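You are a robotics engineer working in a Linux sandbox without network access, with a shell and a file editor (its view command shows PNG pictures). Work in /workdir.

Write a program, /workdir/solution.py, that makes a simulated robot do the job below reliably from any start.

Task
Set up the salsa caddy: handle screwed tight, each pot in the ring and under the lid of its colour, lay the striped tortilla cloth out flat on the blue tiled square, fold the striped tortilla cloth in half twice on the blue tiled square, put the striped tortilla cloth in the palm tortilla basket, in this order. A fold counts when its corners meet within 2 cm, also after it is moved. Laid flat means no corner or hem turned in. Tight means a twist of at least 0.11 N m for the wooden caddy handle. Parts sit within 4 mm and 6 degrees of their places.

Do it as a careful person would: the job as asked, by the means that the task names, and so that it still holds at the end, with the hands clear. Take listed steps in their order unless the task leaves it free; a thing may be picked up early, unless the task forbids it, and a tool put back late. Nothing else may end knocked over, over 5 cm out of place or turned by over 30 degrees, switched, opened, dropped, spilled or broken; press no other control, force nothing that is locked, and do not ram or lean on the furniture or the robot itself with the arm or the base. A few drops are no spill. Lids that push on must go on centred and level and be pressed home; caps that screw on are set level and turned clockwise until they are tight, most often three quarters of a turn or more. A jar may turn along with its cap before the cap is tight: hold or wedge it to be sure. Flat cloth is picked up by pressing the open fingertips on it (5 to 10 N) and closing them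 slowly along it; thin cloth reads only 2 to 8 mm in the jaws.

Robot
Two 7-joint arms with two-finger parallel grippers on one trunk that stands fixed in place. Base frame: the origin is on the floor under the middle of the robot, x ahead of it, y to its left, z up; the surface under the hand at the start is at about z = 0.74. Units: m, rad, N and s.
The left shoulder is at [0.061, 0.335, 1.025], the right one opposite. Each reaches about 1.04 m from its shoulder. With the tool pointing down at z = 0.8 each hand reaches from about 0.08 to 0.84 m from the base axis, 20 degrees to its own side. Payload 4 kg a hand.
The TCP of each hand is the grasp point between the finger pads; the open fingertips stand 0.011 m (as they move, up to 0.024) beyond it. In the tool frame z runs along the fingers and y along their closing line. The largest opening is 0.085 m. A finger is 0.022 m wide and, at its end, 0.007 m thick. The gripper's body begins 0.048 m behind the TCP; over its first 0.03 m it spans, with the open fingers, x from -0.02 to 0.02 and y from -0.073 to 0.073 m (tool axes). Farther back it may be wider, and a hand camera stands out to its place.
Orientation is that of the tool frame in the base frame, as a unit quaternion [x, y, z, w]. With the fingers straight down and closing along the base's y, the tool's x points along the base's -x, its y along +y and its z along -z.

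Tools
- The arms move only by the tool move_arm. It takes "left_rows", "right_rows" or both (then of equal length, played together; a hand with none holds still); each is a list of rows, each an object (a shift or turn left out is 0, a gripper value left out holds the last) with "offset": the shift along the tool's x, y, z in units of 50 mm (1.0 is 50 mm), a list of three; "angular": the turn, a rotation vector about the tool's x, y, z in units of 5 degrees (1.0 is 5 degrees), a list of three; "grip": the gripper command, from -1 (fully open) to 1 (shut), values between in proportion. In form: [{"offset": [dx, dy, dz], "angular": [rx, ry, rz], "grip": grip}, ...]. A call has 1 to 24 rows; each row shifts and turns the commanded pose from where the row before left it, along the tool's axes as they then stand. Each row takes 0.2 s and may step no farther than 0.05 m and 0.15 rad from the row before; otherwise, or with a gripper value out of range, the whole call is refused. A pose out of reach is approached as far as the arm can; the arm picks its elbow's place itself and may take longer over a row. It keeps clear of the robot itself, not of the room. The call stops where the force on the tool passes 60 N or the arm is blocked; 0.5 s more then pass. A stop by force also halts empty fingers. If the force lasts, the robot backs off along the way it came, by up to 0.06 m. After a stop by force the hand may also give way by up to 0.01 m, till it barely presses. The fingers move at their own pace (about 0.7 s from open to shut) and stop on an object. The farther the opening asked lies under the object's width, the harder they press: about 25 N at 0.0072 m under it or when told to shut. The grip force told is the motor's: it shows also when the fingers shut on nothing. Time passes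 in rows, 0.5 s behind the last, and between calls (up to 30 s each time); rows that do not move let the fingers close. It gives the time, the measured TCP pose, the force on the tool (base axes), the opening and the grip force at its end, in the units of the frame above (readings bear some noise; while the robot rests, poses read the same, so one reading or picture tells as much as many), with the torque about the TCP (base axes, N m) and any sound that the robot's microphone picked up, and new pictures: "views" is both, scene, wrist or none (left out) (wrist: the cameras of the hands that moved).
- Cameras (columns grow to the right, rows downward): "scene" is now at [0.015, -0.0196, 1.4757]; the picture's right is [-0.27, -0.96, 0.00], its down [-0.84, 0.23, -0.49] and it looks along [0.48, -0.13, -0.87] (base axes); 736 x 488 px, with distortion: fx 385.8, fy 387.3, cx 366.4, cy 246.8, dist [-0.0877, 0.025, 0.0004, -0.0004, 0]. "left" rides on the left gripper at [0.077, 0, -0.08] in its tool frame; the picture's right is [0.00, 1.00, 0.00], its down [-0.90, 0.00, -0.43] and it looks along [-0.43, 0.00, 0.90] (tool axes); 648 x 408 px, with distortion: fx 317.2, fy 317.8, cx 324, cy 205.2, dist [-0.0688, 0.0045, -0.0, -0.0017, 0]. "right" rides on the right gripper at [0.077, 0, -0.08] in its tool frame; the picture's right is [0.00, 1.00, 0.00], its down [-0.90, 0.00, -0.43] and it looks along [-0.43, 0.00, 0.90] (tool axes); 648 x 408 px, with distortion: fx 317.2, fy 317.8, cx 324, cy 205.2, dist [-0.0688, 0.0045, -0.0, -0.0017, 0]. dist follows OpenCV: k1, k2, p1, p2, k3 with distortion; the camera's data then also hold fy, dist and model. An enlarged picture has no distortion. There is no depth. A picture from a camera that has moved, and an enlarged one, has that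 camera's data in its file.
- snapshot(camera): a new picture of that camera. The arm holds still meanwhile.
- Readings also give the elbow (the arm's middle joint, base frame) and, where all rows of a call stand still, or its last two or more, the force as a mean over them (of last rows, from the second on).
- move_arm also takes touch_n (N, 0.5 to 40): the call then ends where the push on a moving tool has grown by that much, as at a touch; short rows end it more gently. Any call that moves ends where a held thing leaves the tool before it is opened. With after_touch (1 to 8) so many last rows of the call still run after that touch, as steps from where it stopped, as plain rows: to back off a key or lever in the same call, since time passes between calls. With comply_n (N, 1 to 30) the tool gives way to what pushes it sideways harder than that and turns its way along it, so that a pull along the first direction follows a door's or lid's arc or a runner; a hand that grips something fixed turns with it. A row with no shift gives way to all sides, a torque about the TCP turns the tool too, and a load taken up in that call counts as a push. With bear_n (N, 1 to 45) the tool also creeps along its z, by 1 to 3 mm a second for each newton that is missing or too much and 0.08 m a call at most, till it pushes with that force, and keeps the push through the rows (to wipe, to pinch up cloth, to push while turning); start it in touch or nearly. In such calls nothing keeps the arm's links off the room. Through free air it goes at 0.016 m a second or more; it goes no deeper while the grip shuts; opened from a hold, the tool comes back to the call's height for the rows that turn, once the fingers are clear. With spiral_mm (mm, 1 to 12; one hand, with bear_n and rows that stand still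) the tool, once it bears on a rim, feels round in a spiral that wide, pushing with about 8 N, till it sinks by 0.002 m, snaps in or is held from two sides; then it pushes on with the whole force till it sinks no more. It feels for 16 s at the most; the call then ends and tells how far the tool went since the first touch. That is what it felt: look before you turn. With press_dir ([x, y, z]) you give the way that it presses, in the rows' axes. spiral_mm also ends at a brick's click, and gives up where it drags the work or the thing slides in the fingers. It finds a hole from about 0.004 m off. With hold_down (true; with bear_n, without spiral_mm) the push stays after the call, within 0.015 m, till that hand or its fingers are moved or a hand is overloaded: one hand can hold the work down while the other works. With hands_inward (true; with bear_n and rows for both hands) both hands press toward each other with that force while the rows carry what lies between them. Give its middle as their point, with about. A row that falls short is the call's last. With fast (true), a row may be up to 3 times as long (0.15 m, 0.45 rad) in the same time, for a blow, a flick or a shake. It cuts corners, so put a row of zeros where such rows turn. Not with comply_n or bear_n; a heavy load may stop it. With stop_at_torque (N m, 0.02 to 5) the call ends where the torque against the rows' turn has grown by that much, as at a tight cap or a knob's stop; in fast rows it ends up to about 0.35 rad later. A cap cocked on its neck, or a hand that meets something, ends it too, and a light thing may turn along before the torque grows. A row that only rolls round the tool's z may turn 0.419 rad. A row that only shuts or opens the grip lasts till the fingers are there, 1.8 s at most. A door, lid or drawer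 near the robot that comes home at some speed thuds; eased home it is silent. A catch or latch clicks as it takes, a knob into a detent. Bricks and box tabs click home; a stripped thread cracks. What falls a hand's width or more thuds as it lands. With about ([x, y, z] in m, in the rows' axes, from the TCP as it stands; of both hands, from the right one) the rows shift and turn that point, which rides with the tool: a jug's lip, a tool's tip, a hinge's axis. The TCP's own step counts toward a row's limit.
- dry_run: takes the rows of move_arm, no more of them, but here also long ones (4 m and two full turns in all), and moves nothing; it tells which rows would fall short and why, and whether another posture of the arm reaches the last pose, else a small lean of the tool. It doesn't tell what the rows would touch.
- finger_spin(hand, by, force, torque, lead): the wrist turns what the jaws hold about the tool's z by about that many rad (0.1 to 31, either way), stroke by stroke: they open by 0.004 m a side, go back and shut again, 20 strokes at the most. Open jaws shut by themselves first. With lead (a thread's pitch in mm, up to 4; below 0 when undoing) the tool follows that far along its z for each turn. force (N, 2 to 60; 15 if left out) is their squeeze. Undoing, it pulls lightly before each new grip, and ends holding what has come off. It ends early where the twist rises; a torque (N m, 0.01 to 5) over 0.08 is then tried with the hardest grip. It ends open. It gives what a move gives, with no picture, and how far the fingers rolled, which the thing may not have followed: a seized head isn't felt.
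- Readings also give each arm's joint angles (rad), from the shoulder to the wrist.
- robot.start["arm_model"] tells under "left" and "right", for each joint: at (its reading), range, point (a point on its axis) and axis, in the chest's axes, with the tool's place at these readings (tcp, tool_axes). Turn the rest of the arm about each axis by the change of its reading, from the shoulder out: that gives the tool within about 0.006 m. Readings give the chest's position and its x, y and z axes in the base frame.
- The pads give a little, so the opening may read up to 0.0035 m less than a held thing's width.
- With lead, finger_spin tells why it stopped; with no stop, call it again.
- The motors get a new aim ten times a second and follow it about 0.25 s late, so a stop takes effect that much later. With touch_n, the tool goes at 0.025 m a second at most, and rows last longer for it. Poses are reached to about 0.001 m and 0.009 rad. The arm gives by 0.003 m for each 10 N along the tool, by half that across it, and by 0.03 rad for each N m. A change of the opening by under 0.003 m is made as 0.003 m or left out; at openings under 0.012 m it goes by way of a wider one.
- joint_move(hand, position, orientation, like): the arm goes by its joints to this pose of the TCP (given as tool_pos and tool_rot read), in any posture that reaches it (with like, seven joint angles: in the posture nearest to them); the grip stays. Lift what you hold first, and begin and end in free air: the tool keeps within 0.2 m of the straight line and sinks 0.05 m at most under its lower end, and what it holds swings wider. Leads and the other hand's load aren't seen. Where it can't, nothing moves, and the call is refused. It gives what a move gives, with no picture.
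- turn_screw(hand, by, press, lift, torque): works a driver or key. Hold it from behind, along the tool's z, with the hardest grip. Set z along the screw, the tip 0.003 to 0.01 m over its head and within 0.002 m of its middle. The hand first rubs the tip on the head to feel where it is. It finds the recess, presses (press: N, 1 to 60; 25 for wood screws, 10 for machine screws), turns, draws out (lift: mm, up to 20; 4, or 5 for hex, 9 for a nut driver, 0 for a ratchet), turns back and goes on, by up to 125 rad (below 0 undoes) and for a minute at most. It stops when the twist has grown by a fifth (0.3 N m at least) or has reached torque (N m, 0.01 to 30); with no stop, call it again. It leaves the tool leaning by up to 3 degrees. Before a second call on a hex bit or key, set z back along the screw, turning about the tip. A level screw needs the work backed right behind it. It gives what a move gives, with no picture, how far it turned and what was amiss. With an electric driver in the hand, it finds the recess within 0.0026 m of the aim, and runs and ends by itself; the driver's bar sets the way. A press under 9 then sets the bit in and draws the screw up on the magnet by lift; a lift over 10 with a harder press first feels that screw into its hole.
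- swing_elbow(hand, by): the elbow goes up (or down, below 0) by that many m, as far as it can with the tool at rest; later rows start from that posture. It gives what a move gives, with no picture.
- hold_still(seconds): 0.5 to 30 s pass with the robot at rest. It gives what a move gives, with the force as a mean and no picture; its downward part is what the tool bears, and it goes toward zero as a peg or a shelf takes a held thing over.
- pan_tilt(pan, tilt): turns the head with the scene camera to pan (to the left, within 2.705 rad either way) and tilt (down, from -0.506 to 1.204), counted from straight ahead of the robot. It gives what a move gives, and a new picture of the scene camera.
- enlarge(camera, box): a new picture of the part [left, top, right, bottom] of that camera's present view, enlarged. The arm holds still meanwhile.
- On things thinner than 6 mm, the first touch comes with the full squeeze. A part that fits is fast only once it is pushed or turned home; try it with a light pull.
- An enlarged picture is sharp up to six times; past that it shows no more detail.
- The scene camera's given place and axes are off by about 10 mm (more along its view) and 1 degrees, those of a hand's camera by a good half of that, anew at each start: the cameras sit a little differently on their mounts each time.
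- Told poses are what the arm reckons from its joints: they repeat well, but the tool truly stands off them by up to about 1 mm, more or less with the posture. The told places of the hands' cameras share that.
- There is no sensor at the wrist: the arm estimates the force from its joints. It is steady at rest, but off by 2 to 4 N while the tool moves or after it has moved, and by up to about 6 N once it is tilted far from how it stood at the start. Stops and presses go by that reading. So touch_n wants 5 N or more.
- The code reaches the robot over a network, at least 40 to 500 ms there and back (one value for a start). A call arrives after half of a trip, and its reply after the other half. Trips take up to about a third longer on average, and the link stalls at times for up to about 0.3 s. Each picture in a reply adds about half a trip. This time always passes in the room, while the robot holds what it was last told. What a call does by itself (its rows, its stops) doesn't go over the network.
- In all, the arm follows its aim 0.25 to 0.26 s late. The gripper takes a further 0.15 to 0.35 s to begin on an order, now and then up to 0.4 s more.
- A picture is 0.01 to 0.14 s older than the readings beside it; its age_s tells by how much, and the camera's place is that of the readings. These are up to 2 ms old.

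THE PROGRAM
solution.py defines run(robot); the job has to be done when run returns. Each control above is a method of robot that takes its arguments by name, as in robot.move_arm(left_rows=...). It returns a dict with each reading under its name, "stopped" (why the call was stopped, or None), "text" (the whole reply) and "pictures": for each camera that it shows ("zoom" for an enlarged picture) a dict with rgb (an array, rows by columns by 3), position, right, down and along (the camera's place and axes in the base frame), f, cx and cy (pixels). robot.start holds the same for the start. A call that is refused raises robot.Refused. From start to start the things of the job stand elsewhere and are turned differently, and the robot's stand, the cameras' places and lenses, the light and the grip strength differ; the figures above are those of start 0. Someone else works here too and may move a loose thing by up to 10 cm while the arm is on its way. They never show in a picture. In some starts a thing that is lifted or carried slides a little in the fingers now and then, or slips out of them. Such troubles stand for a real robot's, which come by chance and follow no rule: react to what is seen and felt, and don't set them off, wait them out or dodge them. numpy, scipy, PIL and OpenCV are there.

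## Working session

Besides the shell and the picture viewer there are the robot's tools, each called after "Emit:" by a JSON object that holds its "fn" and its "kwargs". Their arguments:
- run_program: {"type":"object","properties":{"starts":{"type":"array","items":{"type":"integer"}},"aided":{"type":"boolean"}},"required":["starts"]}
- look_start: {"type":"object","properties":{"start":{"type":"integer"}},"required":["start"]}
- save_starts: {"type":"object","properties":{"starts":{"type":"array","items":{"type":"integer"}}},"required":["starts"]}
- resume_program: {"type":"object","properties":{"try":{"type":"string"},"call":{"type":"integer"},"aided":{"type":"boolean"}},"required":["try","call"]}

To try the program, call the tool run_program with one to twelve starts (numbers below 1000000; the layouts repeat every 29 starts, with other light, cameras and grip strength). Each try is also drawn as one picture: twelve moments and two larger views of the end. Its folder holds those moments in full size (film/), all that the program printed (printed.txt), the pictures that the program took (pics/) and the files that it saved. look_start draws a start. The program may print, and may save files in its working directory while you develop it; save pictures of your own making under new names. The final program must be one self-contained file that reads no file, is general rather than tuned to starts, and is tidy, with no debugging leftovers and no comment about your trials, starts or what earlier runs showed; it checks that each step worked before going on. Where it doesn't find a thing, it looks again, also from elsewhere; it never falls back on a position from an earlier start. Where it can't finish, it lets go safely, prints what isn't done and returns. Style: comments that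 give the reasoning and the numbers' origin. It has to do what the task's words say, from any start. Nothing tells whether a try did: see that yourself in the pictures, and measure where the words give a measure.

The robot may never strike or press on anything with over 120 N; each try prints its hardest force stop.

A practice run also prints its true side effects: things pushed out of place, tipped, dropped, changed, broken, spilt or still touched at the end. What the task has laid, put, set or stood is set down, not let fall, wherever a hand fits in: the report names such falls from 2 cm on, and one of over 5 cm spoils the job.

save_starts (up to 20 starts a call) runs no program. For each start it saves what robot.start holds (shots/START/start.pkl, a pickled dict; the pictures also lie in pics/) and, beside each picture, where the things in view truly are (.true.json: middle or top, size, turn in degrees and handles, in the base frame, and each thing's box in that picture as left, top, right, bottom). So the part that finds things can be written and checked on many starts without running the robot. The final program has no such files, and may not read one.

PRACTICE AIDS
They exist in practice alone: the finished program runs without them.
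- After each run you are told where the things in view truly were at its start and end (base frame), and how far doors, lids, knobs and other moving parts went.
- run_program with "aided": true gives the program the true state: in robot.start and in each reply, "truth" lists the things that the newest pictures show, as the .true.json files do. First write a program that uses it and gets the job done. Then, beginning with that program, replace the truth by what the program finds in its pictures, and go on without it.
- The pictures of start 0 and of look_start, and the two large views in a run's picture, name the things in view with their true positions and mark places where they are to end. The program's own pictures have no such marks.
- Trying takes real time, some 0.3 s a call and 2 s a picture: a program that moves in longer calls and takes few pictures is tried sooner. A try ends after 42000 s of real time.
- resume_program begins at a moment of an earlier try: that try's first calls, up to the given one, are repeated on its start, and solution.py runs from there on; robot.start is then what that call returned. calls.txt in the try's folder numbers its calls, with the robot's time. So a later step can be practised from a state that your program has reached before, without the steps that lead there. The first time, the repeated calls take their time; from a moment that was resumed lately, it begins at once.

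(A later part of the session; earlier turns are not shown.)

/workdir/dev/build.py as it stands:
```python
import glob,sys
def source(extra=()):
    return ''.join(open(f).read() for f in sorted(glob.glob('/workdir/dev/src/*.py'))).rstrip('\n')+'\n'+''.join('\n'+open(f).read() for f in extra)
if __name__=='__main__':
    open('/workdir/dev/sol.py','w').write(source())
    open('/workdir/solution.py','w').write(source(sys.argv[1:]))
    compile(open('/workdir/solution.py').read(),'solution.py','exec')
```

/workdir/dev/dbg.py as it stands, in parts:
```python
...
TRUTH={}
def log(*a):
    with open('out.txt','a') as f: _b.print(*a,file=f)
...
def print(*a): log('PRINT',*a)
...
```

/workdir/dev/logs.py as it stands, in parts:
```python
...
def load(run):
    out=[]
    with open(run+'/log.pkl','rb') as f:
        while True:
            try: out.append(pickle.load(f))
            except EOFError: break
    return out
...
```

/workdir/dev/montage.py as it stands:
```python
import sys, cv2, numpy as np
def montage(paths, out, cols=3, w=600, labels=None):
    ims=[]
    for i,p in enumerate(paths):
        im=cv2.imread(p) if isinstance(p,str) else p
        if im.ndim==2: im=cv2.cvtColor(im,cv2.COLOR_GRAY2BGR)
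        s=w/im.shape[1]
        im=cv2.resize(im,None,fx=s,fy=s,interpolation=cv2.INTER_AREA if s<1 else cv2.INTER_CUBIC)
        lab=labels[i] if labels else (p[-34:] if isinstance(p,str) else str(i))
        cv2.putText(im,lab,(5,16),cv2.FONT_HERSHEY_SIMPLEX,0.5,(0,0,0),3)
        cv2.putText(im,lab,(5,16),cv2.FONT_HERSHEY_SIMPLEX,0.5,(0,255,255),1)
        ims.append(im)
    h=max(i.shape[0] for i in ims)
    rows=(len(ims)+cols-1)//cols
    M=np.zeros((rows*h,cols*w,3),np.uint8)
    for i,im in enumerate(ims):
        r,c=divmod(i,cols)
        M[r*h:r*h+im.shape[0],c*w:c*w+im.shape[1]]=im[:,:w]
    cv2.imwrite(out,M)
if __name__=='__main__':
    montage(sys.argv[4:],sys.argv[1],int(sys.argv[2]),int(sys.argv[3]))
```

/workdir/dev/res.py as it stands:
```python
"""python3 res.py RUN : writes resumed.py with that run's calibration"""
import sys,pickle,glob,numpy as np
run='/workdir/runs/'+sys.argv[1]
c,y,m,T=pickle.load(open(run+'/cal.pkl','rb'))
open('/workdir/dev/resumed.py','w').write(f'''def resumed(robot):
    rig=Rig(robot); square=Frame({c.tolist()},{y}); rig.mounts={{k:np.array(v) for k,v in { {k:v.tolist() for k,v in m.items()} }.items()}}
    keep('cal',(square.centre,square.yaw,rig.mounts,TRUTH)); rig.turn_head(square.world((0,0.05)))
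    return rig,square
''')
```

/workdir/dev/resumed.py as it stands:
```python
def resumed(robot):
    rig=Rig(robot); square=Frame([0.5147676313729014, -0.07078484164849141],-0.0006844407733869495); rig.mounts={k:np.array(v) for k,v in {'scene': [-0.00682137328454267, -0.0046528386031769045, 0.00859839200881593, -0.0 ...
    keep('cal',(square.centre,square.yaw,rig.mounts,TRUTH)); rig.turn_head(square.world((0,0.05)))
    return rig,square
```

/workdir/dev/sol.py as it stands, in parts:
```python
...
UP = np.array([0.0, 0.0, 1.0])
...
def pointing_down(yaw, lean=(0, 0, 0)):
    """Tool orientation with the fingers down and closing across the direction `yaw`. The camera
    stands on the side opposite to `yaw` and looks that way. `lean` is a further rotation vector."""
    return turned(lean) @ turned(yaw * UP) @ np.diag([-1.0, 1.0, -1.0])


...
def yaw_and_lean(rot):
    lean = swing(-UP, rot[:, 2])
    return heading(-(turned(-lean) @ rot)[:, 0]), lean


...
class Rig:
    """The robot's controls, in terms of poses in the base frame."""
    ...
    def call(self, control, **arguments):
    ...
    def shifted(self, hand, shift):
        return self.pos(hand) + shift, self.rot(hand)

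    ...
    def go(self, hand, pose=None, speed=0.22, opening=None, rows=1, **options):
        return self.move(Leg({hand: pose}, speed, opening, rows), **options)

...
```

```bash
cd /workdir/dev && cat > t_slide.py <<'E'
import re,glob,sys,numpy as np
for run in sorted(glob.glob('/workdir/runs/'+sys.argv[1])):
    L=[l for l in open(run+'/out.txt') if l.startswith(('NOTE held','NOTE slide','NOTE seat','NOTE peck','PRINT','NOTE layout'))]
    out=[]
    for a,b,c,d in zip(L,L[1:],L[2:],L[3:]):
        if a.startswith('NOTE held') and b.startswith('NOTE held'):
            P=lambda l:re.findall(r's([\d.]+) t(\d+)/(\d+) e\[(.*?)\]',l)
            if not P(a) or not P(b): continue
            e=lambda l:np.array(P(l)[0][3].split(),float)
            sl=np.array(re.findall(r'-?\d+\.\d*',c),float)
            w=a.split(); out.append(f"{w[2][0]}{w[3][0]} d{np.abs(e(b)-e(a)).max():.1f} t{P(b)[0][2]} seen{np.abs(sl[:3]).max():.1f}/{abs(sl[4]):.0f} g{float(d.split()[-1])*1e3 if 'NOTE' in d and 'layout' not in d else -99:.0f}")
    print(run[-7:],' | '.join(out))
E
python3 t_slide.py '028*'; grep -B6 -A4 "held thing left" ../runs/028_start67/out.txt | cut -c1-230 | head -14;  grep -B4 -A3 "held thing left" ../runs/028_start66/out.txt | cut -c1-230 | head -9
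```

```text
start60 bh d0.7 t0 seen4.2/2 g2 | rp d0.3 t0 seen3.1/4 g6 | gp d0.4 t0 seen1.0/1 g-0 | wp d0.4 t0 seen1.7/2 g0 | rl d0.3 t1 seen3.0/4 g3 | gl d0.3 t0 seen0.6/1 g-1 | wl d0.9 t0 seen1.4/2 g0
start63 bh d0.9 t1 seen0.7/0 g5 | rp d1.4 t0 seen4.1/6 g7 | rp d0.7 t0 seen2.8/4 g-1 | gp d0.7 t0 seen0.3/0 g-1 | wp d0.4 t0 seen0.7/1 g-0 | rl d0.6 t0 seen0.4/0 g0 | gl d0.5 t0 seen1.0/0 g-0 | wl d0.4 t0 seen1.9/3 g1
start65 bh d0.5 t1 seen6.9/4 g12 | rp d0.1 t2 seen0.4/0 g1 | gp d0.8 t0 seen1.2/1 g1 | wp d0.9 t1 seen1.6/2 g1 | rl d1.6 t0 seen0.7/1 g2 | gl d0.5 t1 seen0.6/1 g1 | wl d1.4 t0 seen1.8/2 g2
start66 bh d0.6 t0 seen1.9/1 g5 | rp d0.8 t2 seen3.8/1 g-0 | gp d1.0 t0 seen0.4/1 g-1 | wp d0.8 t0 seen5.2/7 g7 | wp d0.8 t0 seen4.4/2 g5 | wp d2.6 t3 seen5.7/8 g3
start67 bh d0.3 t0 seen2.7/2 g14 | rp d0.4 t1 seen1.3/2 g-0 | gp d0.3 t0 seen0.4/0 g-2 | wp d0.3 t0 seen0.2/0 g1 | rl d0.9 t0 seen1.2/2 g1 | gl d0.5 t1 seen1.5/2 g-0 | wl d0.7 t0 seen0.7/0 g2
start72 bh d0.9 t0 seen9.8/5 g1 | rp d11.9 t1 seen3.9/2 g12 | rp d1.1 t0 seen1.5/2 g-1 | gp d0.7 t0 seen1.3/1 g-1 | wp d0.7 t0 seen1.6/2 g1 | rl d0.6 t0 seen2.3/3 g0 | gl d1.8 t3 seen1.0/1 g-2 | wl d1.3 t0 seen2.7/4 g-0
start73 bh d1.0 t1 seen3.9/2 g3 | rp d0.7 t0 seen0.5/0 g0 | gp d0.7 t1 seen1.4/2 g-0 | wp d0.5 t0 seen5.2/3 g7 | wp d0.5 t0 seen0.3/0 g1 | rl d0.9 t0 seen0.2/0 g1 | gl d0.5 t0 seen0.8/1 g3 | wl d4.6 t1 seen4.4/0 g2
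start74 bh d0.7 t0 seen3.1/2 g5 | rp d0.9 t0 seen3.1/4 g5 | rp d0.5 t0 seen3.2/5 g6 | rp d0.8 t0 seen3.2/5 g6 | rp d0.5 t0 seen3.1/4 g5
start76 bh d0.5 t0 seen3.5/2 g3 | rp d0.5 t1 seen1.3/1 g-0 | gp d1.0 t0 seen0.3/0 g-0 | wp d0.9 t0 seen0.1/0 g0 | rl d0.6 t1 seen0.7/0 g-0 | gl d0.7 t5 seen1.9/0 g1 | wl d0.6 t0 seen1.3/2 g1
start82 bh d0.5 t0 seen0.5/0 g5 | rp d0.4 t1 seen1.8/3 g-0
start85 bh d1.4 t0 seen1.8/1 g5 | rp d1.0 t0 seen1.4/2 g-0 | gp d0.8 t0 seen0.3/0 g-1 | wp d0.5 t1 seen0.6/0 g-0 | rl d1.7 t0 seen1.7/0 g-1 | gl d0.7 t0 seen2.6/1 g-1 | wl d1.0 t4 seen1.4/2 g2
start86 bh d0.3 t0 seen0.6/0 g5 | rp d0.6 t0 seen2.5/4 g-0 | gp d0.5 t0 seen0.0/0 g-1 | wp d0.5 t0 seen0.5/1 g-0 | rl d0.6 t0 seen0.9/1 g1 | rl d0.4 t4 seen3.2/5 g-99 | gl d0.4 t0 seen0.8/0 g-0 | wl d1.4 t1 seen3.4/5 g2
  #230 move_arm t=500.7 real=583  r[4] p=[0.4344, -0.1147, 0.8021] F=[0.5, 0.9, 0.7] Mz=-0.04 o=0.036 g=0.0 q7=0.621 e=[0.3049, -0.2599, 1.3601]  
  #231 move_arm t=502.2 real=584 {'touch_n': 8} r[5] p=[0.4325, -0.1129, 0.7819] F=[1.4, 2.3, 1.6] Mz=-0.06 o=0.036 g=0.0 q7=0.607 e=[0.316, -0.2511, 1.3489]  
  #232 move_arm t=504.5 real=586  r[4] p=[0.4323, -0.1129, 0.7819] F=[1.4, 2.3, 1.6] Mz=-0.06 o=0.0175 g=18.4 q7=0.607 e=[0.316, -0.2511, 1.3489]  
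  #233 snapshot right
NOTE held white lid s0.00 t0/0 e[-0.7 -3.7  2.1] white lid s0.42 t5/0 e[-0.6 -2.2 -4.2]
  #234 move_arm t=506.1 real=588  r[4] p=[0.4312, -0.1098, 0.8019] F=[-0.3, 0.8, -1.3] Mz=-0.19 o=0.0175 g=18.4 q7=0.611 e=[0.3051, -0.2558, 1.3591]  
  #235 move_arm t=508.7 real=591  r[24] p=[0.521, -0.075, 0.803] F=[-0.9, 0.7, -0.3] Mz=-0.15 o=0.0023 g=1.0 q7=0.634 e=[0.349, -0.239, 1.3159] stopped in row 12 (right hand): the held thing left the tool; the commanded pose is no
  #236 move_arm t=509.9 real=592  r[1] p=[0.5207, -0.0748, 0.8027] F=[-0.6, -0.8, -1.6] Mz=-0.16 o=0.036 g=0.1 q7=0.634 e=[0.349, -0.239, 1.3159]  
  #237 move_arm t=511.9 real=594  r[7] p=[0.5211, -0.075, 0.9415] F=[0.1, 2.8, 0.3] Mz=-0.13 o=0.036 g=0.0 q7=0.688 e=[0.2981, -0.264, 1.3661]  
PRINT place: stopped in row 12 (right hand): the held thing left the tool; the commanded pose is now the measured one
  #238 move_arm t=514.6 real=596  r[11] p=[0.4295, -0.0703, 0.9718] F=[1.7, 1.4, -1.2] Mz=-0.24 o=0.0851 g=0.0 q7=-0.857 e=[0.153, -0.256, 1.428]  
  #239 snapshot right
  #240 move_arm t=516.3 real=598  r[5] p=[0.4095, -0.2706, 0.9742] F=[-0.3, 2.1, 0.0] Mz=-0.22 o=0.0851 g=0.1 q7=-0.244 e=[0.075, -0.3309, 1.4451]  
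  #241 snapshot right
  #211 move_arm t=548.7 real=799  r[4] p=[0.4142, -0.367, 0.7885] F=[-0.1, 1.2, 1.1] Mz=0.26 o=0.0562 g=44.0 q7=-0.01 e=[0.2892, -0.288, 1.3749]  
  #212 snapshot right
NOTE held white pot s0.00 t0/0 e[0.  0.  0.1] white pot s0.71 t7/0 e[ 1.9 -1.6 -4.5]
  #213 move_arm t=551.1 real=806  r[4] p=[0.4139, -0.3676, 0.809] F=[-0.9, 0.6, -0.9] Mz=0.04 o=0.0573 g=0.1 q7=-0.045 e=[0.272, -0.2871, 1.3859]  
  #214 move_arm t=552.2 real=817  r[24] p=[0.4159, -0.3665, 0.8137] F=[-1.5, 0.5, 4.2] Mz=-0.18 o=0.0 g=34.4 q7=-0.052 e=[0.2668, -0.286, 1.388] stopped in row 1 (right hand): the held thing left the tool; the commanded pose is no
  #215 move_arm t=554.7 real=822  r[1] p=[0.4156, -0.3664, 0.8139] F=[-1.0, 0.5, -0.6] Mz=-0.13 o=0.0725 g=0.1 q7=-0.056 e=[0.2669, -0.2851, 1.3881]  
  #216 move_arm t=557.0 real=824  r[7] p=[0.415, -0.3667, 0.9375] F=[0.2, 0.4, -0.7] Mz=0.02 o=0.0725 g=0.0 q7=-0.281 e=[0.169, -0.293, 1.429]  
PRINT place: stopped in row 1 (right hand): the held thing left the tool; the commanded pose is now the measured one
  #217 move_arm t=559.6 real=826  r[8] p=[0.33, -0.07, 0.9722] F=[0.7, -1.3, 1.1] Mz=0.24 o=0.085 g=0.0 q7=-1.049 e=[0.0931, -0.28, 1.441]  
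```

```bash
cd /workdir/dev && grep -n -A22 -m1 "NOTE held red pot" ../runs/028_start72/out.txt | cut -c1-200; grep -c "left the tool" ../runs/0*/out.txt | grep -v ":0"; for r in 00 01; do python3 t_slide.py "$r*" 2>/dev/null | grep "d[3-9]\.\|d[0-9][0-9]\." | cut -c1-260; done
```

```text
130:NOTE held red pot s0.00 t0/0 e[ 0.1  0.2 -1.1] red pot s0.79 t1/0 e[-0.2 -0.  -0.2]
131-  #116 move_arm t=343.7 real=360  r[4] p=[0.3631, -0.1859, 0.8071] F=[-0.9, -0.9, -1.1] Mz=-0.15 o=0.0568 g=25.7 q7=-0.188 e=[0.251, -0.2781, 1.396]  
132-  #117 move_arm t=349.2 real=368  r[24] p=[0.6199, -0.1714, 0.8273] F=[0.2, 0.7, -0.9] Mz=0.14 o=0.0568 g=25.6 q7=-0.141 e=[0.37, -0.268, 1.303]  
133-  #118 move_arm t=352.1 real=372  r[11] p=[0.6206, -0.2585, 0.8276] F=[-0.9, -0.7, -0.9] Mz=-0.05 o=0.0568 g=25.6 q7=-0.098 e=[0.3651, -0.313, 1.3141]  
134-  #119 snapshot right
135-NOTE held red pot s0.00 t0/1 e[-0.9  0.4 10.8] red pot s0.17 t2/1 e[-0.5 -0.2 15.6]
136-NOTE slide [ 1.3867  1.2542 -3.9182] [ 0.     -1.9599 -0.    ]
137-NOTE stands red ring s0.72 t0 [ 0.6212 -0.2574  0.758 ] 0.4642 0.0034
138-NOTE stands green ring s0.59 t0 [ 0.5197 -0.2123  0.758 ] 0.7502 0.0024
139-NOTE stands white ring s0.86 t0 [ 0.5325 -0.3219  0.758 ] 0.775 0.0013
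140-  #120 move_arm t=353.7 real=374  r[2] p=[0.6223, -0.2572, 0.8135] F=[-0.1, 0.1, -1.2] Mz=-0.04 o=0.0568 g=25.5 q7=-0.086 e=[0.372, -0.314, 1.307]  
141-  #121 move_arm t=355.3 real=376 {'touch_n': 6} r[8] p=[0.6225, -0.2569, 0.8095] F=[0.7, -0.7, 0.2] Mz=-0.11 o=0.0568 g=25.9 q7=-0.086 e=[0.3741, -0.314, 1.3048] stopped in row 5 (right hand): the
142-NOTE seat red pot (0, 0) 0.0117
143-  #122 move_arm t=356.2 real=378  r[1] p=[0.6221, -0.257, 0.8175] F=[-0.4, -0.8, -1.3] Mz=-0.05 o=0.0568 g=25.5 q7=-0.086 e=[0.37, -0.314, 1.309]  
144-  #123 snapshot right
145-NOTE held red pot s0.00 t0/1 e[-0.5  0.  11.7] red pot s0.24 t3/1 e[-1.6  0.6 17.6]
146-NOTE slide [-1.2358 -1.2424 -4.9899] [-0.      1.7624  0.    ]
147-  #124 move_arm t=357.5 real=380  r[1] p=[0.6236, -0.2571, 0.8142] F=[-0.3, -1.5, -0.5] Mz=0.01 o=0.0568 g=25.8 q7=-0.091 e=[0.3721, -0.311, 1.306]  
148-  #125 move_arm t=359.1 real=383 {'touch_n': 6} r[8] p=[0.6228, -0.2566, 0.8094] F=[-0.1, 1.0, 0.5] Mz=-0.06 o=0.0568 g=25.5 q7=-0.096 e=[0.3739, -0.312, 1.305] stopped in row 4 (right hand): the 
149-NOTE seat red pot [0.002 0.   ] 0.0116
150-  #126 move_arm t=360.0 real=384  r[1] p=[0.6241, -0.2585, 0.817] F=[0.5, -0.3, -0.5] Mz=-0.02 o=0.0568 g=25.5 q7=-0.094 e=[0.371, -0.3121, 1.3071]  
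151-  #127 snapshot right
152-NOTE held red pot s0.00 t0/1 e[ 0.6 -0.6 11.2] red pot s0.20 t5/1 e[-0.8 -2.1  7.6]
../runs/011_start18/out.txt:2
../runs/011_start24/out.txt:2
../runs/015_start14/out.txt:2
../runs/015_start16/out.txt:2
../runs/015_start17/out.txt:2
../runs/015_start18/out.txt:6
../runs/015_start24/out.txt:2
../runs/015_start8/out.txt:2
../runs/019_start14/out.txt:2
../runs/019_start8/out.txt:2
../runs/022_start47/out.txt:3
../runs/028_start66/out.txt:2
../runs/028_start67/out.txt:2
_start5 bh d0.5 t1 seen2.2/1 g11 | rp d5.5 t7 seen2.6/0 g14 | rp d1.5 t7 seen0.6/1 g8 | rp d1.2 t7 seen0.3/0 g8
```

```bash
cd /workdir/dev && for s in 73 85 86 82 65 76; do echo == $s; grep "NOTE closer\|NOTE seat.*lid" ../runs/028_start$s/out.txt | cut -c1-150; done; ls ../runs | tr '\n' ' ' | cut -c1-900; ls ../runs/028_start85; grep -n "NOTE layout" -B1 ../runs/028_start85/out.txt | grep "#" | cut -c1-40
```

```text
== 73
NOTE closer green pot s0.99 t16/15 e[ 0.2 -0.1 -0.1] green pot s0.98 t16/15 e[-0.3  0.1 -1.2]
NOTE seat red lid (0, 0) 0.0007
NOTE seat green lid (0, 0) 0.0031
NOTE seat green lid [0.002 0.   ] -0.0011
NOTE closer white lid s0.98 t18/19 e[-0.9  0.   1.4] white lid s1.00 t18/19 e[-0.6  0.2  1.7]
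NOTE seat white lid (0, 0) 0.0018
== 85
NOTE closer white pot s0.99 t18/18 e[ 0.6 -0.8 -0.2] white pot s1.00 t18/18 e[ 0.4 -1.2 -0.1]
NOTE seat red lid (0, 0) -0.0007
NOTE seat green lid (0, 0) -0.0012
NOTE closer white lid s0.99 t10/13 e[ 0.8 -0.2  0.7] white lid s0.99 t9/13 e[ 0.3 -0.4  2.6]
NOTE seat white lid (0, 0) 0.0021
== 86
NOTE closer white pot s0.86 t15/16 e[-0.1 -0.4 -0.1] white pot s0.93 t16/16 e[ 0.  -0.2 -0.4]
NOTE seat red lid (0, 0) 0.0007
NOTE closer red lid s0.80 t8/0 e[-0.9  2.1  1.3] red lid s0.76 t9/0 e[-3.1  1.5  1.5]
NOTE seat green lid (0, 0) -0.0004
NOTE seat white lid (0, 0) 0.0019
== 82
NOTE closer red pot s0.98 t14/14 e[-0.5  0.2 -0.1] red pot s1.00 t14/14 e[-0.3  0.  -0.2]
NOTE closer green pot s0.60 t29/24 e[-8.8 -5.3 -6.4] green pot s0.66 t20/24 e[ -8.2   4.5 -10.6]
NOTE closer green pot s0.70 t29/26 e[-8.  -6.4 -5.8] green pot s0.68 t23/26 e[-7.3  5.7 -7.7]
== 65
NOTE closer red pot s0.98 t11/12 e[-0.5 -0.3  0.5] red pot s1.00 t11/12 e[-0.3 -0.3  0.2]
NOTE seat red lid (0, 0) 0.0017
NOTE seat green lid (0, 0) 0.0007
NOTE seat white lid (0, 0) 0.0022
== 76
NOTE closer red pot s1.00 t12/13 e[-0.4  0.5 -0.2] red pot s1.00 t13/13 e[-0.4  0.5 -0.4]
NOTE closer red lid s0.99 t18/19 e[-0.   1.  -0.1] red lid s1.00 t17/19 e[0.1 1.3 0.3]
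NOTE seat red lid (0, 0) -0.0001
NOTE seat green lid (0, 0) 0.0012
NOTE seat white lid (0, 0) 0.0014
003_start0 004_start16 004_start24 005_start14 005_start16 005_start17 005_start18 005_start24 005_start8 006_start11 006_start15 006_start16 006_start18 006_start2 006_start24 006_start25 006_start27 006_start28 006_start5 006_start7 006_start8 007_start0 007_start11 007_start14 007_start3 008_start3 009_start16 009_start24 009_start27 009_start5 010_start16 010_start24 010_start27 010_start5 011_start14 011_start16 011_start17 011_start18 011_start24 011_start8 012_start24 013_start24 015_start14 015_start16 015_start17 015_start18 015_start24 015_start37 015_start43 015_start45 015_start46 015_start47 015_start53 015_start8 016_start24 017_start24 018_start24 019_start14 019_start16 019_start17 019_start18 019_start24 019_start37 019_start43 019_start45 019_start46 019_start47 019_start53 019_start8 020_start47 021_start47 022_start47 023_start47 024_start47 025_start47 026_start47 02
cal.pkl
calls.txt
film
film.png
log.pkl
look01.pkl
look02.pkl
look03.pkl
look04.pkl
look05.pkl
look06.pkl
look07.pkl
look08.pkl
look09.pkl
look10.pkl
look11.pkl
look12.pkl
look13.pkl
look14.pkl
look15.pkl
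look16.pkl
out.txt
pics
printed.txt
solution.py
39-  #39 snapshot right
74-  #65 snapshot right
101-  #89 snapshot right
135-  #114 snapshot right
170-  #140 snapshot right
214-  #174 snapshot right
249-  #200 snapshot right
286-  #228 snapshot right
328-  #260 snapshot right
```

```bash
cd /workdir/dev && cat pm.py; ls ../runs/028_start85/pics | grep png | sed -n 10,200p | tr '\n' ' ' | sed 's/_right.png//g' | cut -c1-700; cat ../runs/028_start85/printed.txt | head; python3 - <<'E'
import pickle
f=open('/workdir/runs/028_start85/log.pkl','rb')
while True:
    n,name,r=pickle.load(f)
    if n==174:
        for t in r['truth']: print({k:v for k,v in t.items() if k not in('box','corners')})
        break
E
```

```text
import sys,glob
from montage import montage
cols,w=int(sys.argv[1]),int(sys.argv[2])
P=sorted(glob.glob(f'/workdir/runs/{sys.argv[3]}/pics/*.png'),key=lambda p:int(p.split('/')[-1].split('_')[0]))
P=eval('P['+sys.argv[4]+']')
montage(P,'../view/a.png',cols,w,[p.split('/')[-1][:-4] for p in P])
017_left.png 020_left.png 024 026 029 031 034 038 040 043 045 048 050 053 058 064 072 074 077 079 082 084 087 102 104 106 108 110 113 115 120 123 130 132 134 136 138 140 143 147 152 158 160 162 164 167 169 171 173 175 180 184 189 195 197 199 202 204 206 208 213 217 223 226 228 230 232 234 236 240 245 253 256 258 260 262 264 266 268 270 273 277 281 288 290 292 294 296 298 301_zoom.png 302_zoom.png 303_zoom.png 305_left.png 318_zoom.png 319_zoom.png 341_zoom.png 342_zoom.png 363_zoom.png 364_zoom.png 376_zoom.png 377_zoom.png 386_zoom.png 387_zoom.png 398_zoom.png 399_zoom.png 417_zoom.png 418_zoom.png 428_zoom.png 429_zoom.png 440_zoom.png 441_zoom.png 459_zoom.png 460_zoom.png 468_zoom.png 4
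{'name': 'stone caddy base', 'centre': [0.681, -0.117, 0.756], 'size': [0.196, 0.196, 0.032], 'yaw': 96.0, 'tilt': 0, 'foot_top_z': [0.74, 0.772]}
{'name': 'red salsa pot', 'centre': [0.618, -0.123, 0.779], 'size': [0.057, 0.056, 0.042], 'yaw': -40.0, 'tilt': 0, 'foot_top_z': [0.758, 0.8]}
{'name': 'red pot lid', 'centre': [0.42, -0.361, 0.763], 'size': [0.059, 0.059, 0.03], 'yaw': -171.0, 'tilt': 0, 'foot_top_z': [0.748, 0.778]}
{'name': 'green salsa pot', 'centre': [0.718, -0.169, 0.779], 'size': [0.057, 0.056, 0.042], 'yaw': -93.0, 'tilt': 0, 'foot_top_z': [0.758, 0.8]}
{'name': 'green pot lid', 'centre': [0.435, -0.267, 0.763], 'size': [0.059, 0.059, 0.03], 'yaw': -90.0, 'tilt': 0, 'foot_top_z': [0.748, 0.778]}
{'name': 'white cream pot', 'centre': [0.707, -0.058, 0.779], 'size': [0.057, 0.056, 0.042], 'yaw': 158.0, 'tilt': 0, 'foot_top_z': [0.758, 0.8]}
{'name': 'white pot lid', 'centre': [0.424, -0.057, 0.759], 'size': [0.059, 0.059, 0.03], 'yaw': -80.0, 'tilt': 13, 'foot_top_z': [0.737, 0.781]}
{'name': 'wooden caddy handle', 'centre': [0.681, -0.117, 0.82], 'size': [0.028, 0.028, 0.124], 'yaw': -60.0, 'tilt': 0, 'foot_top_z': [0.758, 0.882]}
{'name': 'striped tortilla cloth', 'centre': [0.807, 0.51, 0.759], 'top_z': 0.795, 'own_corners': [[0.893, 0.436, 0.745], [0.862, 0.518, 0.741], [0.799, 0.525, 0.777], [0.853, 0.456, 0.788]], 'lies_open': 0.2}
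{'name': 'blue tiled square', 'top': [0.565, 0.13, 0.74], 'size': [0.35, 0.35], 'yaw': 90.0}
{'name': 'tortilla basket', 'top': [0.497, 0.453, 0.745], 'size': [0.2, 0.2], 'yaw': -94.0}
{'name': 'palm tortilla basket', 'centre': [0.497, 0.453, 0.76], 'size': [0.21, 0.21, 0.04], 'yaw': -94.0, 'tilt': 0, 'foot_top_z': [0.74, 0.78]}
{'name': 'caddy leaflet', 'centre': [0.929, -0.037, 0.873], 'size': [0.42, 0.193, 0.265], 'yaw': -94.0, 'tilt': 0, 'foot_top_z': [0.74, 1.005]}
{'name': 'purple prep board', 'centre': [0.475, -0.225, 0.744], 'size': [0.3, 0.16, 0.008], 'yaw': -90.0, 'tilt': 0, 'foot_top_z': [0.74, 0.748]}
```

```bash
cd /workdir/dev && python3 - <<'E'
from montage import montage
N=[50,173,175,180,184,189,202,206,217,232,266,294]
montage(['../runs/028_start85/pics/%03d_right.png'%n for n in N],'../view/a.png',3,640,[str(n) for n in N])
E
```

```text
(no output)
```

View /workdir/view/a.png

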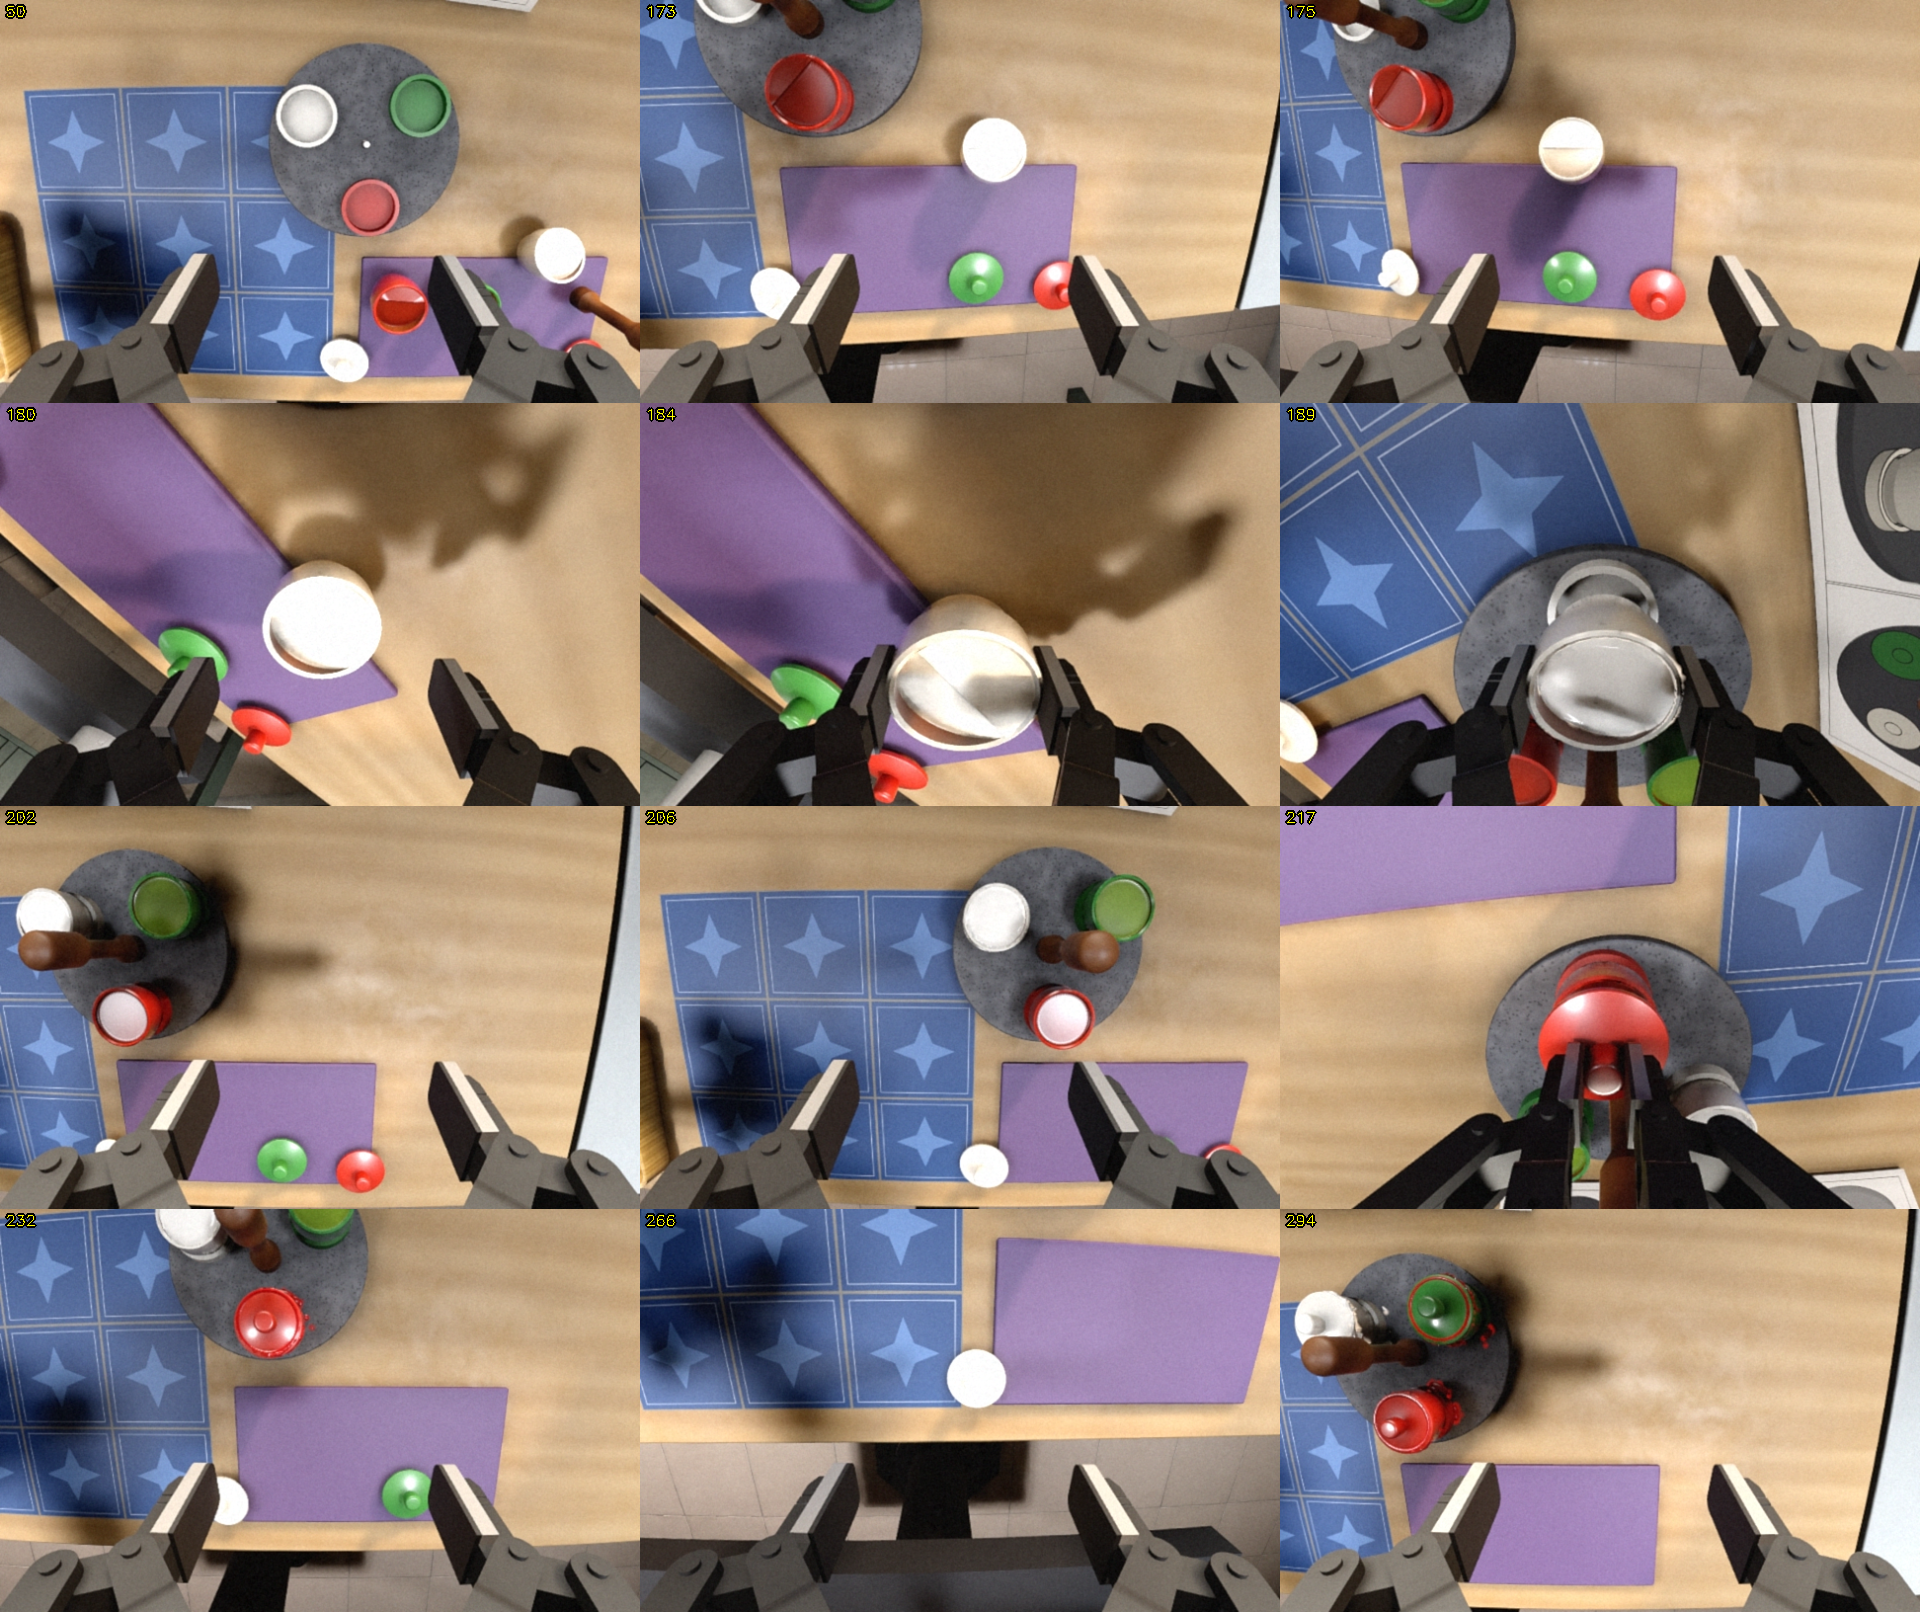

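```bash
cd /workdir/dev && python3 res.py 028_start85 && sed -n 178,192p ../runs/028_start85/calls.txt; grep -n -B5 -A6 "NOTE held white pot" ../runs/028_start85/out.txt | cut -c1-170 | head -14; python3 - <<'E'
from montage import montage
import glob,re,cv2
ims=[];L=[]
for s in (82,66,73,86):
    P=sorted(glob.glob(f'/workdir/runs/028_start{s}/pics/*right.png'),key=lambda p:int(p.split('/')[-1].split('_')[0]))
    for i in (6,21,34,44):
        ims.append(P[i]); L.append(f"{s} {P[i].split('/')[-1][:3]}")
montage(ims,'../view/a.png',4,480,L)
E
```

```text
178 505.9 s move_arm
179 514.7 s move_arm
180 515.1 s snapshot
181 517.2 s move_arm
182 523.0 s move_arm
183 526.3 s move_arm
184 526.9 s snapshot
185 528.3 s move_arm
186 531.1 s move_arm
187 532.7 s move_arm
188 534.9 s move_arm
189 540.7 s move_arm
190 541.2 s snapshot
191 543.6 s move_arm
192 544.2 s snapshot
183-NOTE stands white pot s0.99 t18/18 e[ 0.4 -1.2 -0.1] 1.0 0.0002
184-  #151 move_arm t=439.8 real=479  r[4] p=[0.5785, -0.2773, 0.8025] F=[3.7, -0.7, 0.9] Mz=-0.28 o=0.0724 g=0.0 q7=0.717 e=[0.4121, -0.3337, 1.2551]  
185-  #152 move_arm t=441.6 real=481 {'touch_n': 8} r[4] p=[0.572, -0.2769, 0.7839] F=[0.9, -3.0, 1.9] Mz=-0.26 o=0.0724 g=0.1 q7=0.719 e=[0.4151, -0.334, 1.251]  
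186-  #153 move_arm t=444.9 real=484  r[4] p=[0.5723, -0.277, 0.7846] F=[1.0, -3.0, 2.1] Mz=-0.26 o=0.0569 g=20.1 q7=0.719 e=[0.4151, -0.334, 1.251]  
187-  #154 snapshot right
188:NOTE held white pot s0.00 t18/18 e[-0.8 -1.1 -0.1] white pot s0.78 t18/18 e[-0.8 -1.3 -0.3]
189-  #155 move_arm t=451.3 real=520  r[19] p=[0.5592, -0.2773, 0.8051] F=[-0.7, 1.4, -1.4] Mz=-0.29 o=0.0569 g=20.4 q7=0.653 e=[0.3439, -0.3381, 1.3352]  
190-  #156 move_arm t=457.2 real=544  r[24] p=[0.6094, -0.0275, 0.8278] F=[-0.7, 0.6, -1.5] Mz=-0.22 o=0.0569 g=19.8 q7=0.447 e=[0.377, -0.197, 1.267]  
191-  #157 move_arm t=460.7 real=560  r[12] p=[0.7077, -0.059, 0.828] F=[-1.4, 0.7, -0.7] Mz=-0.23 o=0.0569 g=19.7 q7=0.695 e=[0.4309, -0.201, 1.176]  
192-  #158 snapshot right
193:NOTE held white pot s0.00 t0/1 e[-0.3 -0.8 -0.6] white pot s0.85 t1/1 e[ 0.2 -1.3 -1. ]
194-NOTE slide [-0.2504  0.5576  0.145 ] [ 0.     0.366 -0.   ]
195-NOTE stands red pot s0.92 t1/0 e[ 0.5 -0.6 -0.9] 0.0 0.0
196-NOTE stands green pot s0.94 t1/0 e[-0.5 -0.5 -0.8] 0.0 0.0
```

View /workdir/view/a.png

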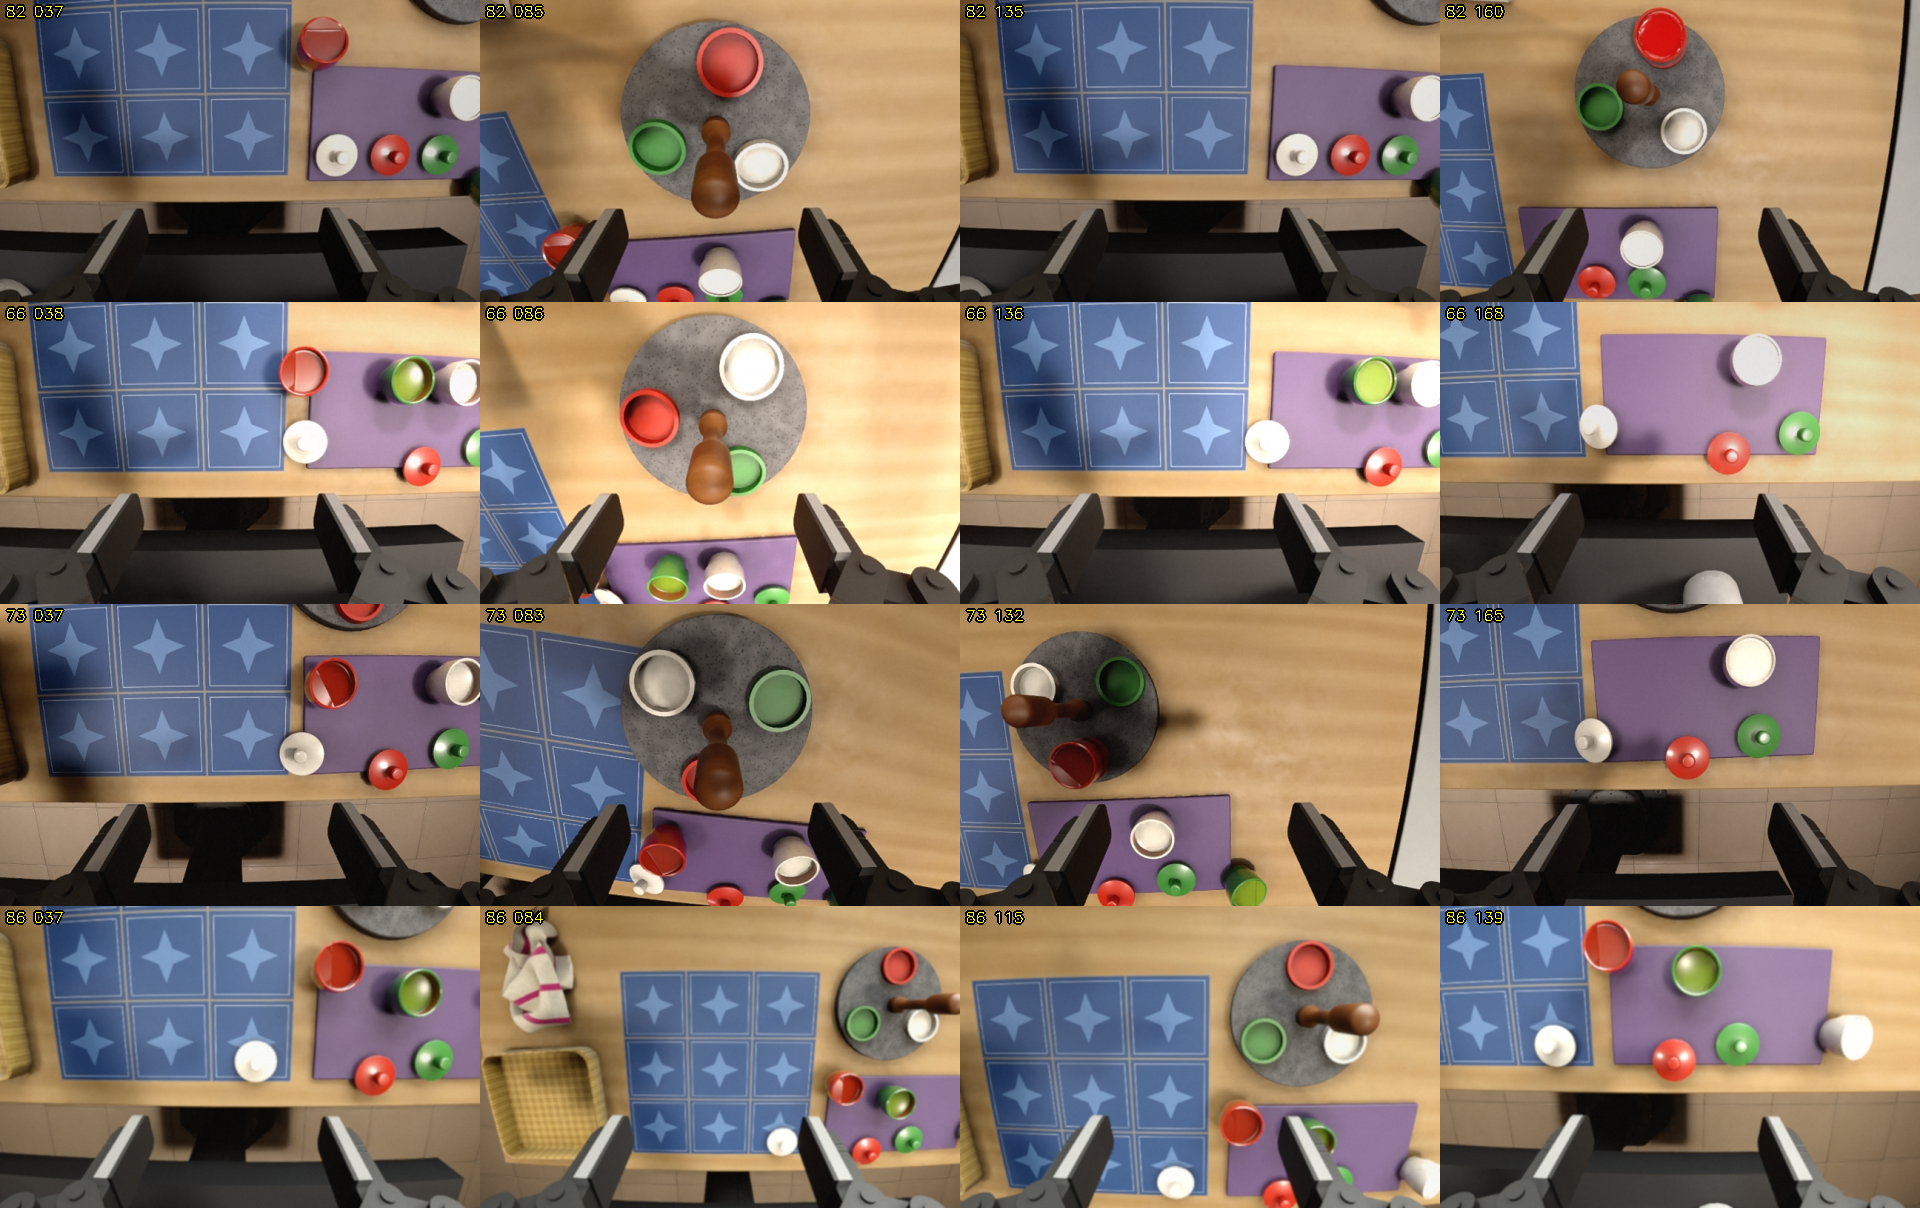

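```bash
cd /workdir/dev && python3 - <<'E'
import re,glob
for run in sorted(glob.glob('/workdir/runs/028*'))+sorted(glob.glob('/workdir/runs/00[69]*'))+sorted(glob.glob('/workdir/runs/010*')):
    t0=r0=0; last=''; o=[]
    for l in open(run+'/out.txt'):
        if 'CADDY' in l: break
        if l.startswith('NOTE'): last=l[5:40]
        m=re.search(r'#(\d+) (\w+) t=([\d.]+) real=(\d+)',l)
        if m:
            t,r=float(m[3]),int(m[4])
            if r-r0>14+1.5*(t-t0): o.append(f'#{m[1]} {m[2]} {t-t0:.0f}s/{r-r0} after [{last}]')
            t0,r0=t,r
    print(run[-11:],o[:2])
E
```

```text
028_start60 []
028_start63 []
028_start65 []
028_start66 ['#104 move_arm 6s/31 after [held red pot s0.00 t12/15 e[-0.6  0]', '#188 move_arm 6s/27 after [slide [-1.777  -2.9127  0.2977] [-0]']
028_start67 []
028_start72 []
028_start73 ['#129 move_arm 4s/28 after [held green pot s0.00 t16/15 e[-0.3 ]', '#335 move_arm 2s/18 after [stands white pot s0.90 t1/0 e[-0.1 ]']
028_start74 []
028_start76 []
028_start82 ['#103 move_arm 4s/23 after [held red pot s0.00 t14/14 e[-0.3  0]', '#150 move_arm 2s/28 after [stands green pot s0.60 t20/24 e[ -8]']
028_start85 ['#155 move_arm 6s/36 after [held white pot s0.00 t18/18 e[-0.8 ]', '#156 move_arm 6s/24 after [held white pot s0.00 t18/18 e[-0.8 ]']
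028_start86 ['#364 move_arm 4s/22 after [held red lid s0.00 t9/1 e[-4.1  0.1]', '#422 move_arm 1s/26 after [seat white lid (0, 0) 0.0019\n]']
006_start11 []
006_start15 []
006_start16 []
006_start18 []
/006_start2 []
006_start24 []
006_start25 []
006_start27 []
006_start28 []
/006_start5 []
/006_start7 []
/006_start8 []
009_start16 []
009_start24 ['#123 move_arm 6s/28 after [stands red pot s0.98 t14/14 e[ 1.5 ]', '#174 move_arm 2s/24 after [stands green pot s0.67 t28/24 e[-8.]']
009_start27 []
/009_start5 []
010_start16 []
010_start24 []
010_start27 ['#161 move_arm 6s/23 after [held white pot s0.00 t18/18 e[ 0.5 ]', '#194 move_arm 5s/43 after [seat red lid (0, 0) -0.0003\n]']
/010_start5 []
```

```bash
cd /workdir/dev && grep -n " 44[0-9]\.\| 43[0-9]\." ../runs/028_start85/calls.txt; for s in 8 15 24 27 28; do grep -c . ../runs/006_start$s/out.txt; tail -12 ../runs/006_start$s/out.txt | grep -v END | tail -2 | cut -c1-150; done
cat > y4.py <<'E'
def run(robot):
    rig=Rig(robot); h='right'
    pos,rot=rig.pos(h),rig.rot(h); yaw,lean=yaw_and_lean(rot)
    foot=pos+.04*rot[:,2]
    for k in range(1,10):
        r=pointing_down(yaw,lean*(1-k/9))
        rig.go(h,(foot+.009*k/9*UP-.04*r[:,2],r),.008)
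        rig.call('enlarge',camera=h,box=[224,190,424,360]); log('NOTE',k,TRUTH['white cream pot']['tilt'])
    rig.go(h,rig.shifted(h,.03*UP),.01); rig.call('enlarge',camera=h,box=[224,190,424,360])
E
python3 build.py dbg.py y4.py
```

```text
148:148 433.0 s joint_move
149:149 436.8 s move_arm
150:150 437.3 s snapshot
151:151 439.8 s move_arm
152:152 441.6 s move_arm
153:153 444.9 s move_arm
154:154 445.4 s snapshot
25
#25 t=71.4 real=4.8  left p=[0.4377, 0.1606, 1.1139] F=[-0.8, 0.2, -0.7] M=[0.19, -0.03, -0.1] o=0.0853 g=0.1 q=[0.286, 0.108, -0.241, 1.553, 0.143, 1
#25 t=71.4 real=4.8  right p=[0.4377, -0.1002, 1.1153] F=[-1.1, -0.1, -0.1] M=[0.04, 0.11, 0.03] o=0.0853 g=0.1 q=[0.763, 0.168, 0.159, 1.477, 0.101, 
25
#25 t=60.9 real=5.2  left p=[0.537, 0.1621, 1.1159] F=[2.9, 2.0, -1.8] M=[-0.5, 0.21, -0.19] o=0.0851 g=0.0 q=[-0.037, 0.375, -0.658, 1.272, 0.351, 1.
#25 t=60.9 real=5.2  right p=[0.5377, -0.1006, 1.1151] F=[-0.3, -0.4, 0.1] M=[0.08, 0.01, 0.0] o=0.0851 g=0.0 q=[0.379, 0.393, -0.211, 1.176, 0.201, 1
25
#25 t=68.3 real=5.0  left p=[0.4372, 0.1591, 1.1144] F=[1.3, 1.0, -1.1] M=[-0.17, 0.02, 0.01] o=0.0851 g=0.1 q=[0.339, 0.105, -0.187, 1.553, 0.136, 1.
#25 t=68.3 real=5.0  right p=[0.4374, -0.1007, 1.1133] F=[-0.9, -1.6, 1.2] M=[0.18, -0.07, -0.11] o=0.0851 g=0.0 q=[0.803, 0.168, 0.204, 1.485, 0.094,
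25
#25 t=64.2 real=4.7  left p=[0.5368, 0.2604, 1.1148] F=[-1.0, 1.2, -2.0] M=[-0.17, -0.24, -0.1] o=0.0851 g=0.1 q=[-0.297, 0.309, -0.658, 1.36, 0.26, 1
#25 t=64.2 real=4.7  right p=[0.5372, -0.0016, 1.1151] F=[-0.2, 1.0, 0.1] M=[-0.11, 0.08, -0.05] o=0.0851 g=0.0 q=[0.476, 0.562, -0.422, 0.939, 0.38, 
25
#25 t=62.5 real=4.2  left p=[0.4871, 0.1606, 1.1133] F=[-1.9, 0.1, 0.7] M=[0.08, -0.37, -0.03] o=0.0851 g=0.0 q=[-0.052, 0.264, -0.667, 1.419, 0.298, 
#25 t=62.5 real=4.2  right p=[0.4905, -0.0988, 1.1145] F=[1.8, -0.1, 0.8] M=[0.14, 0.26, 0.13] o=0.0851 g=0.1 q=[0.543, 0.284, -0.031, 1.325, 0.133, 1
```

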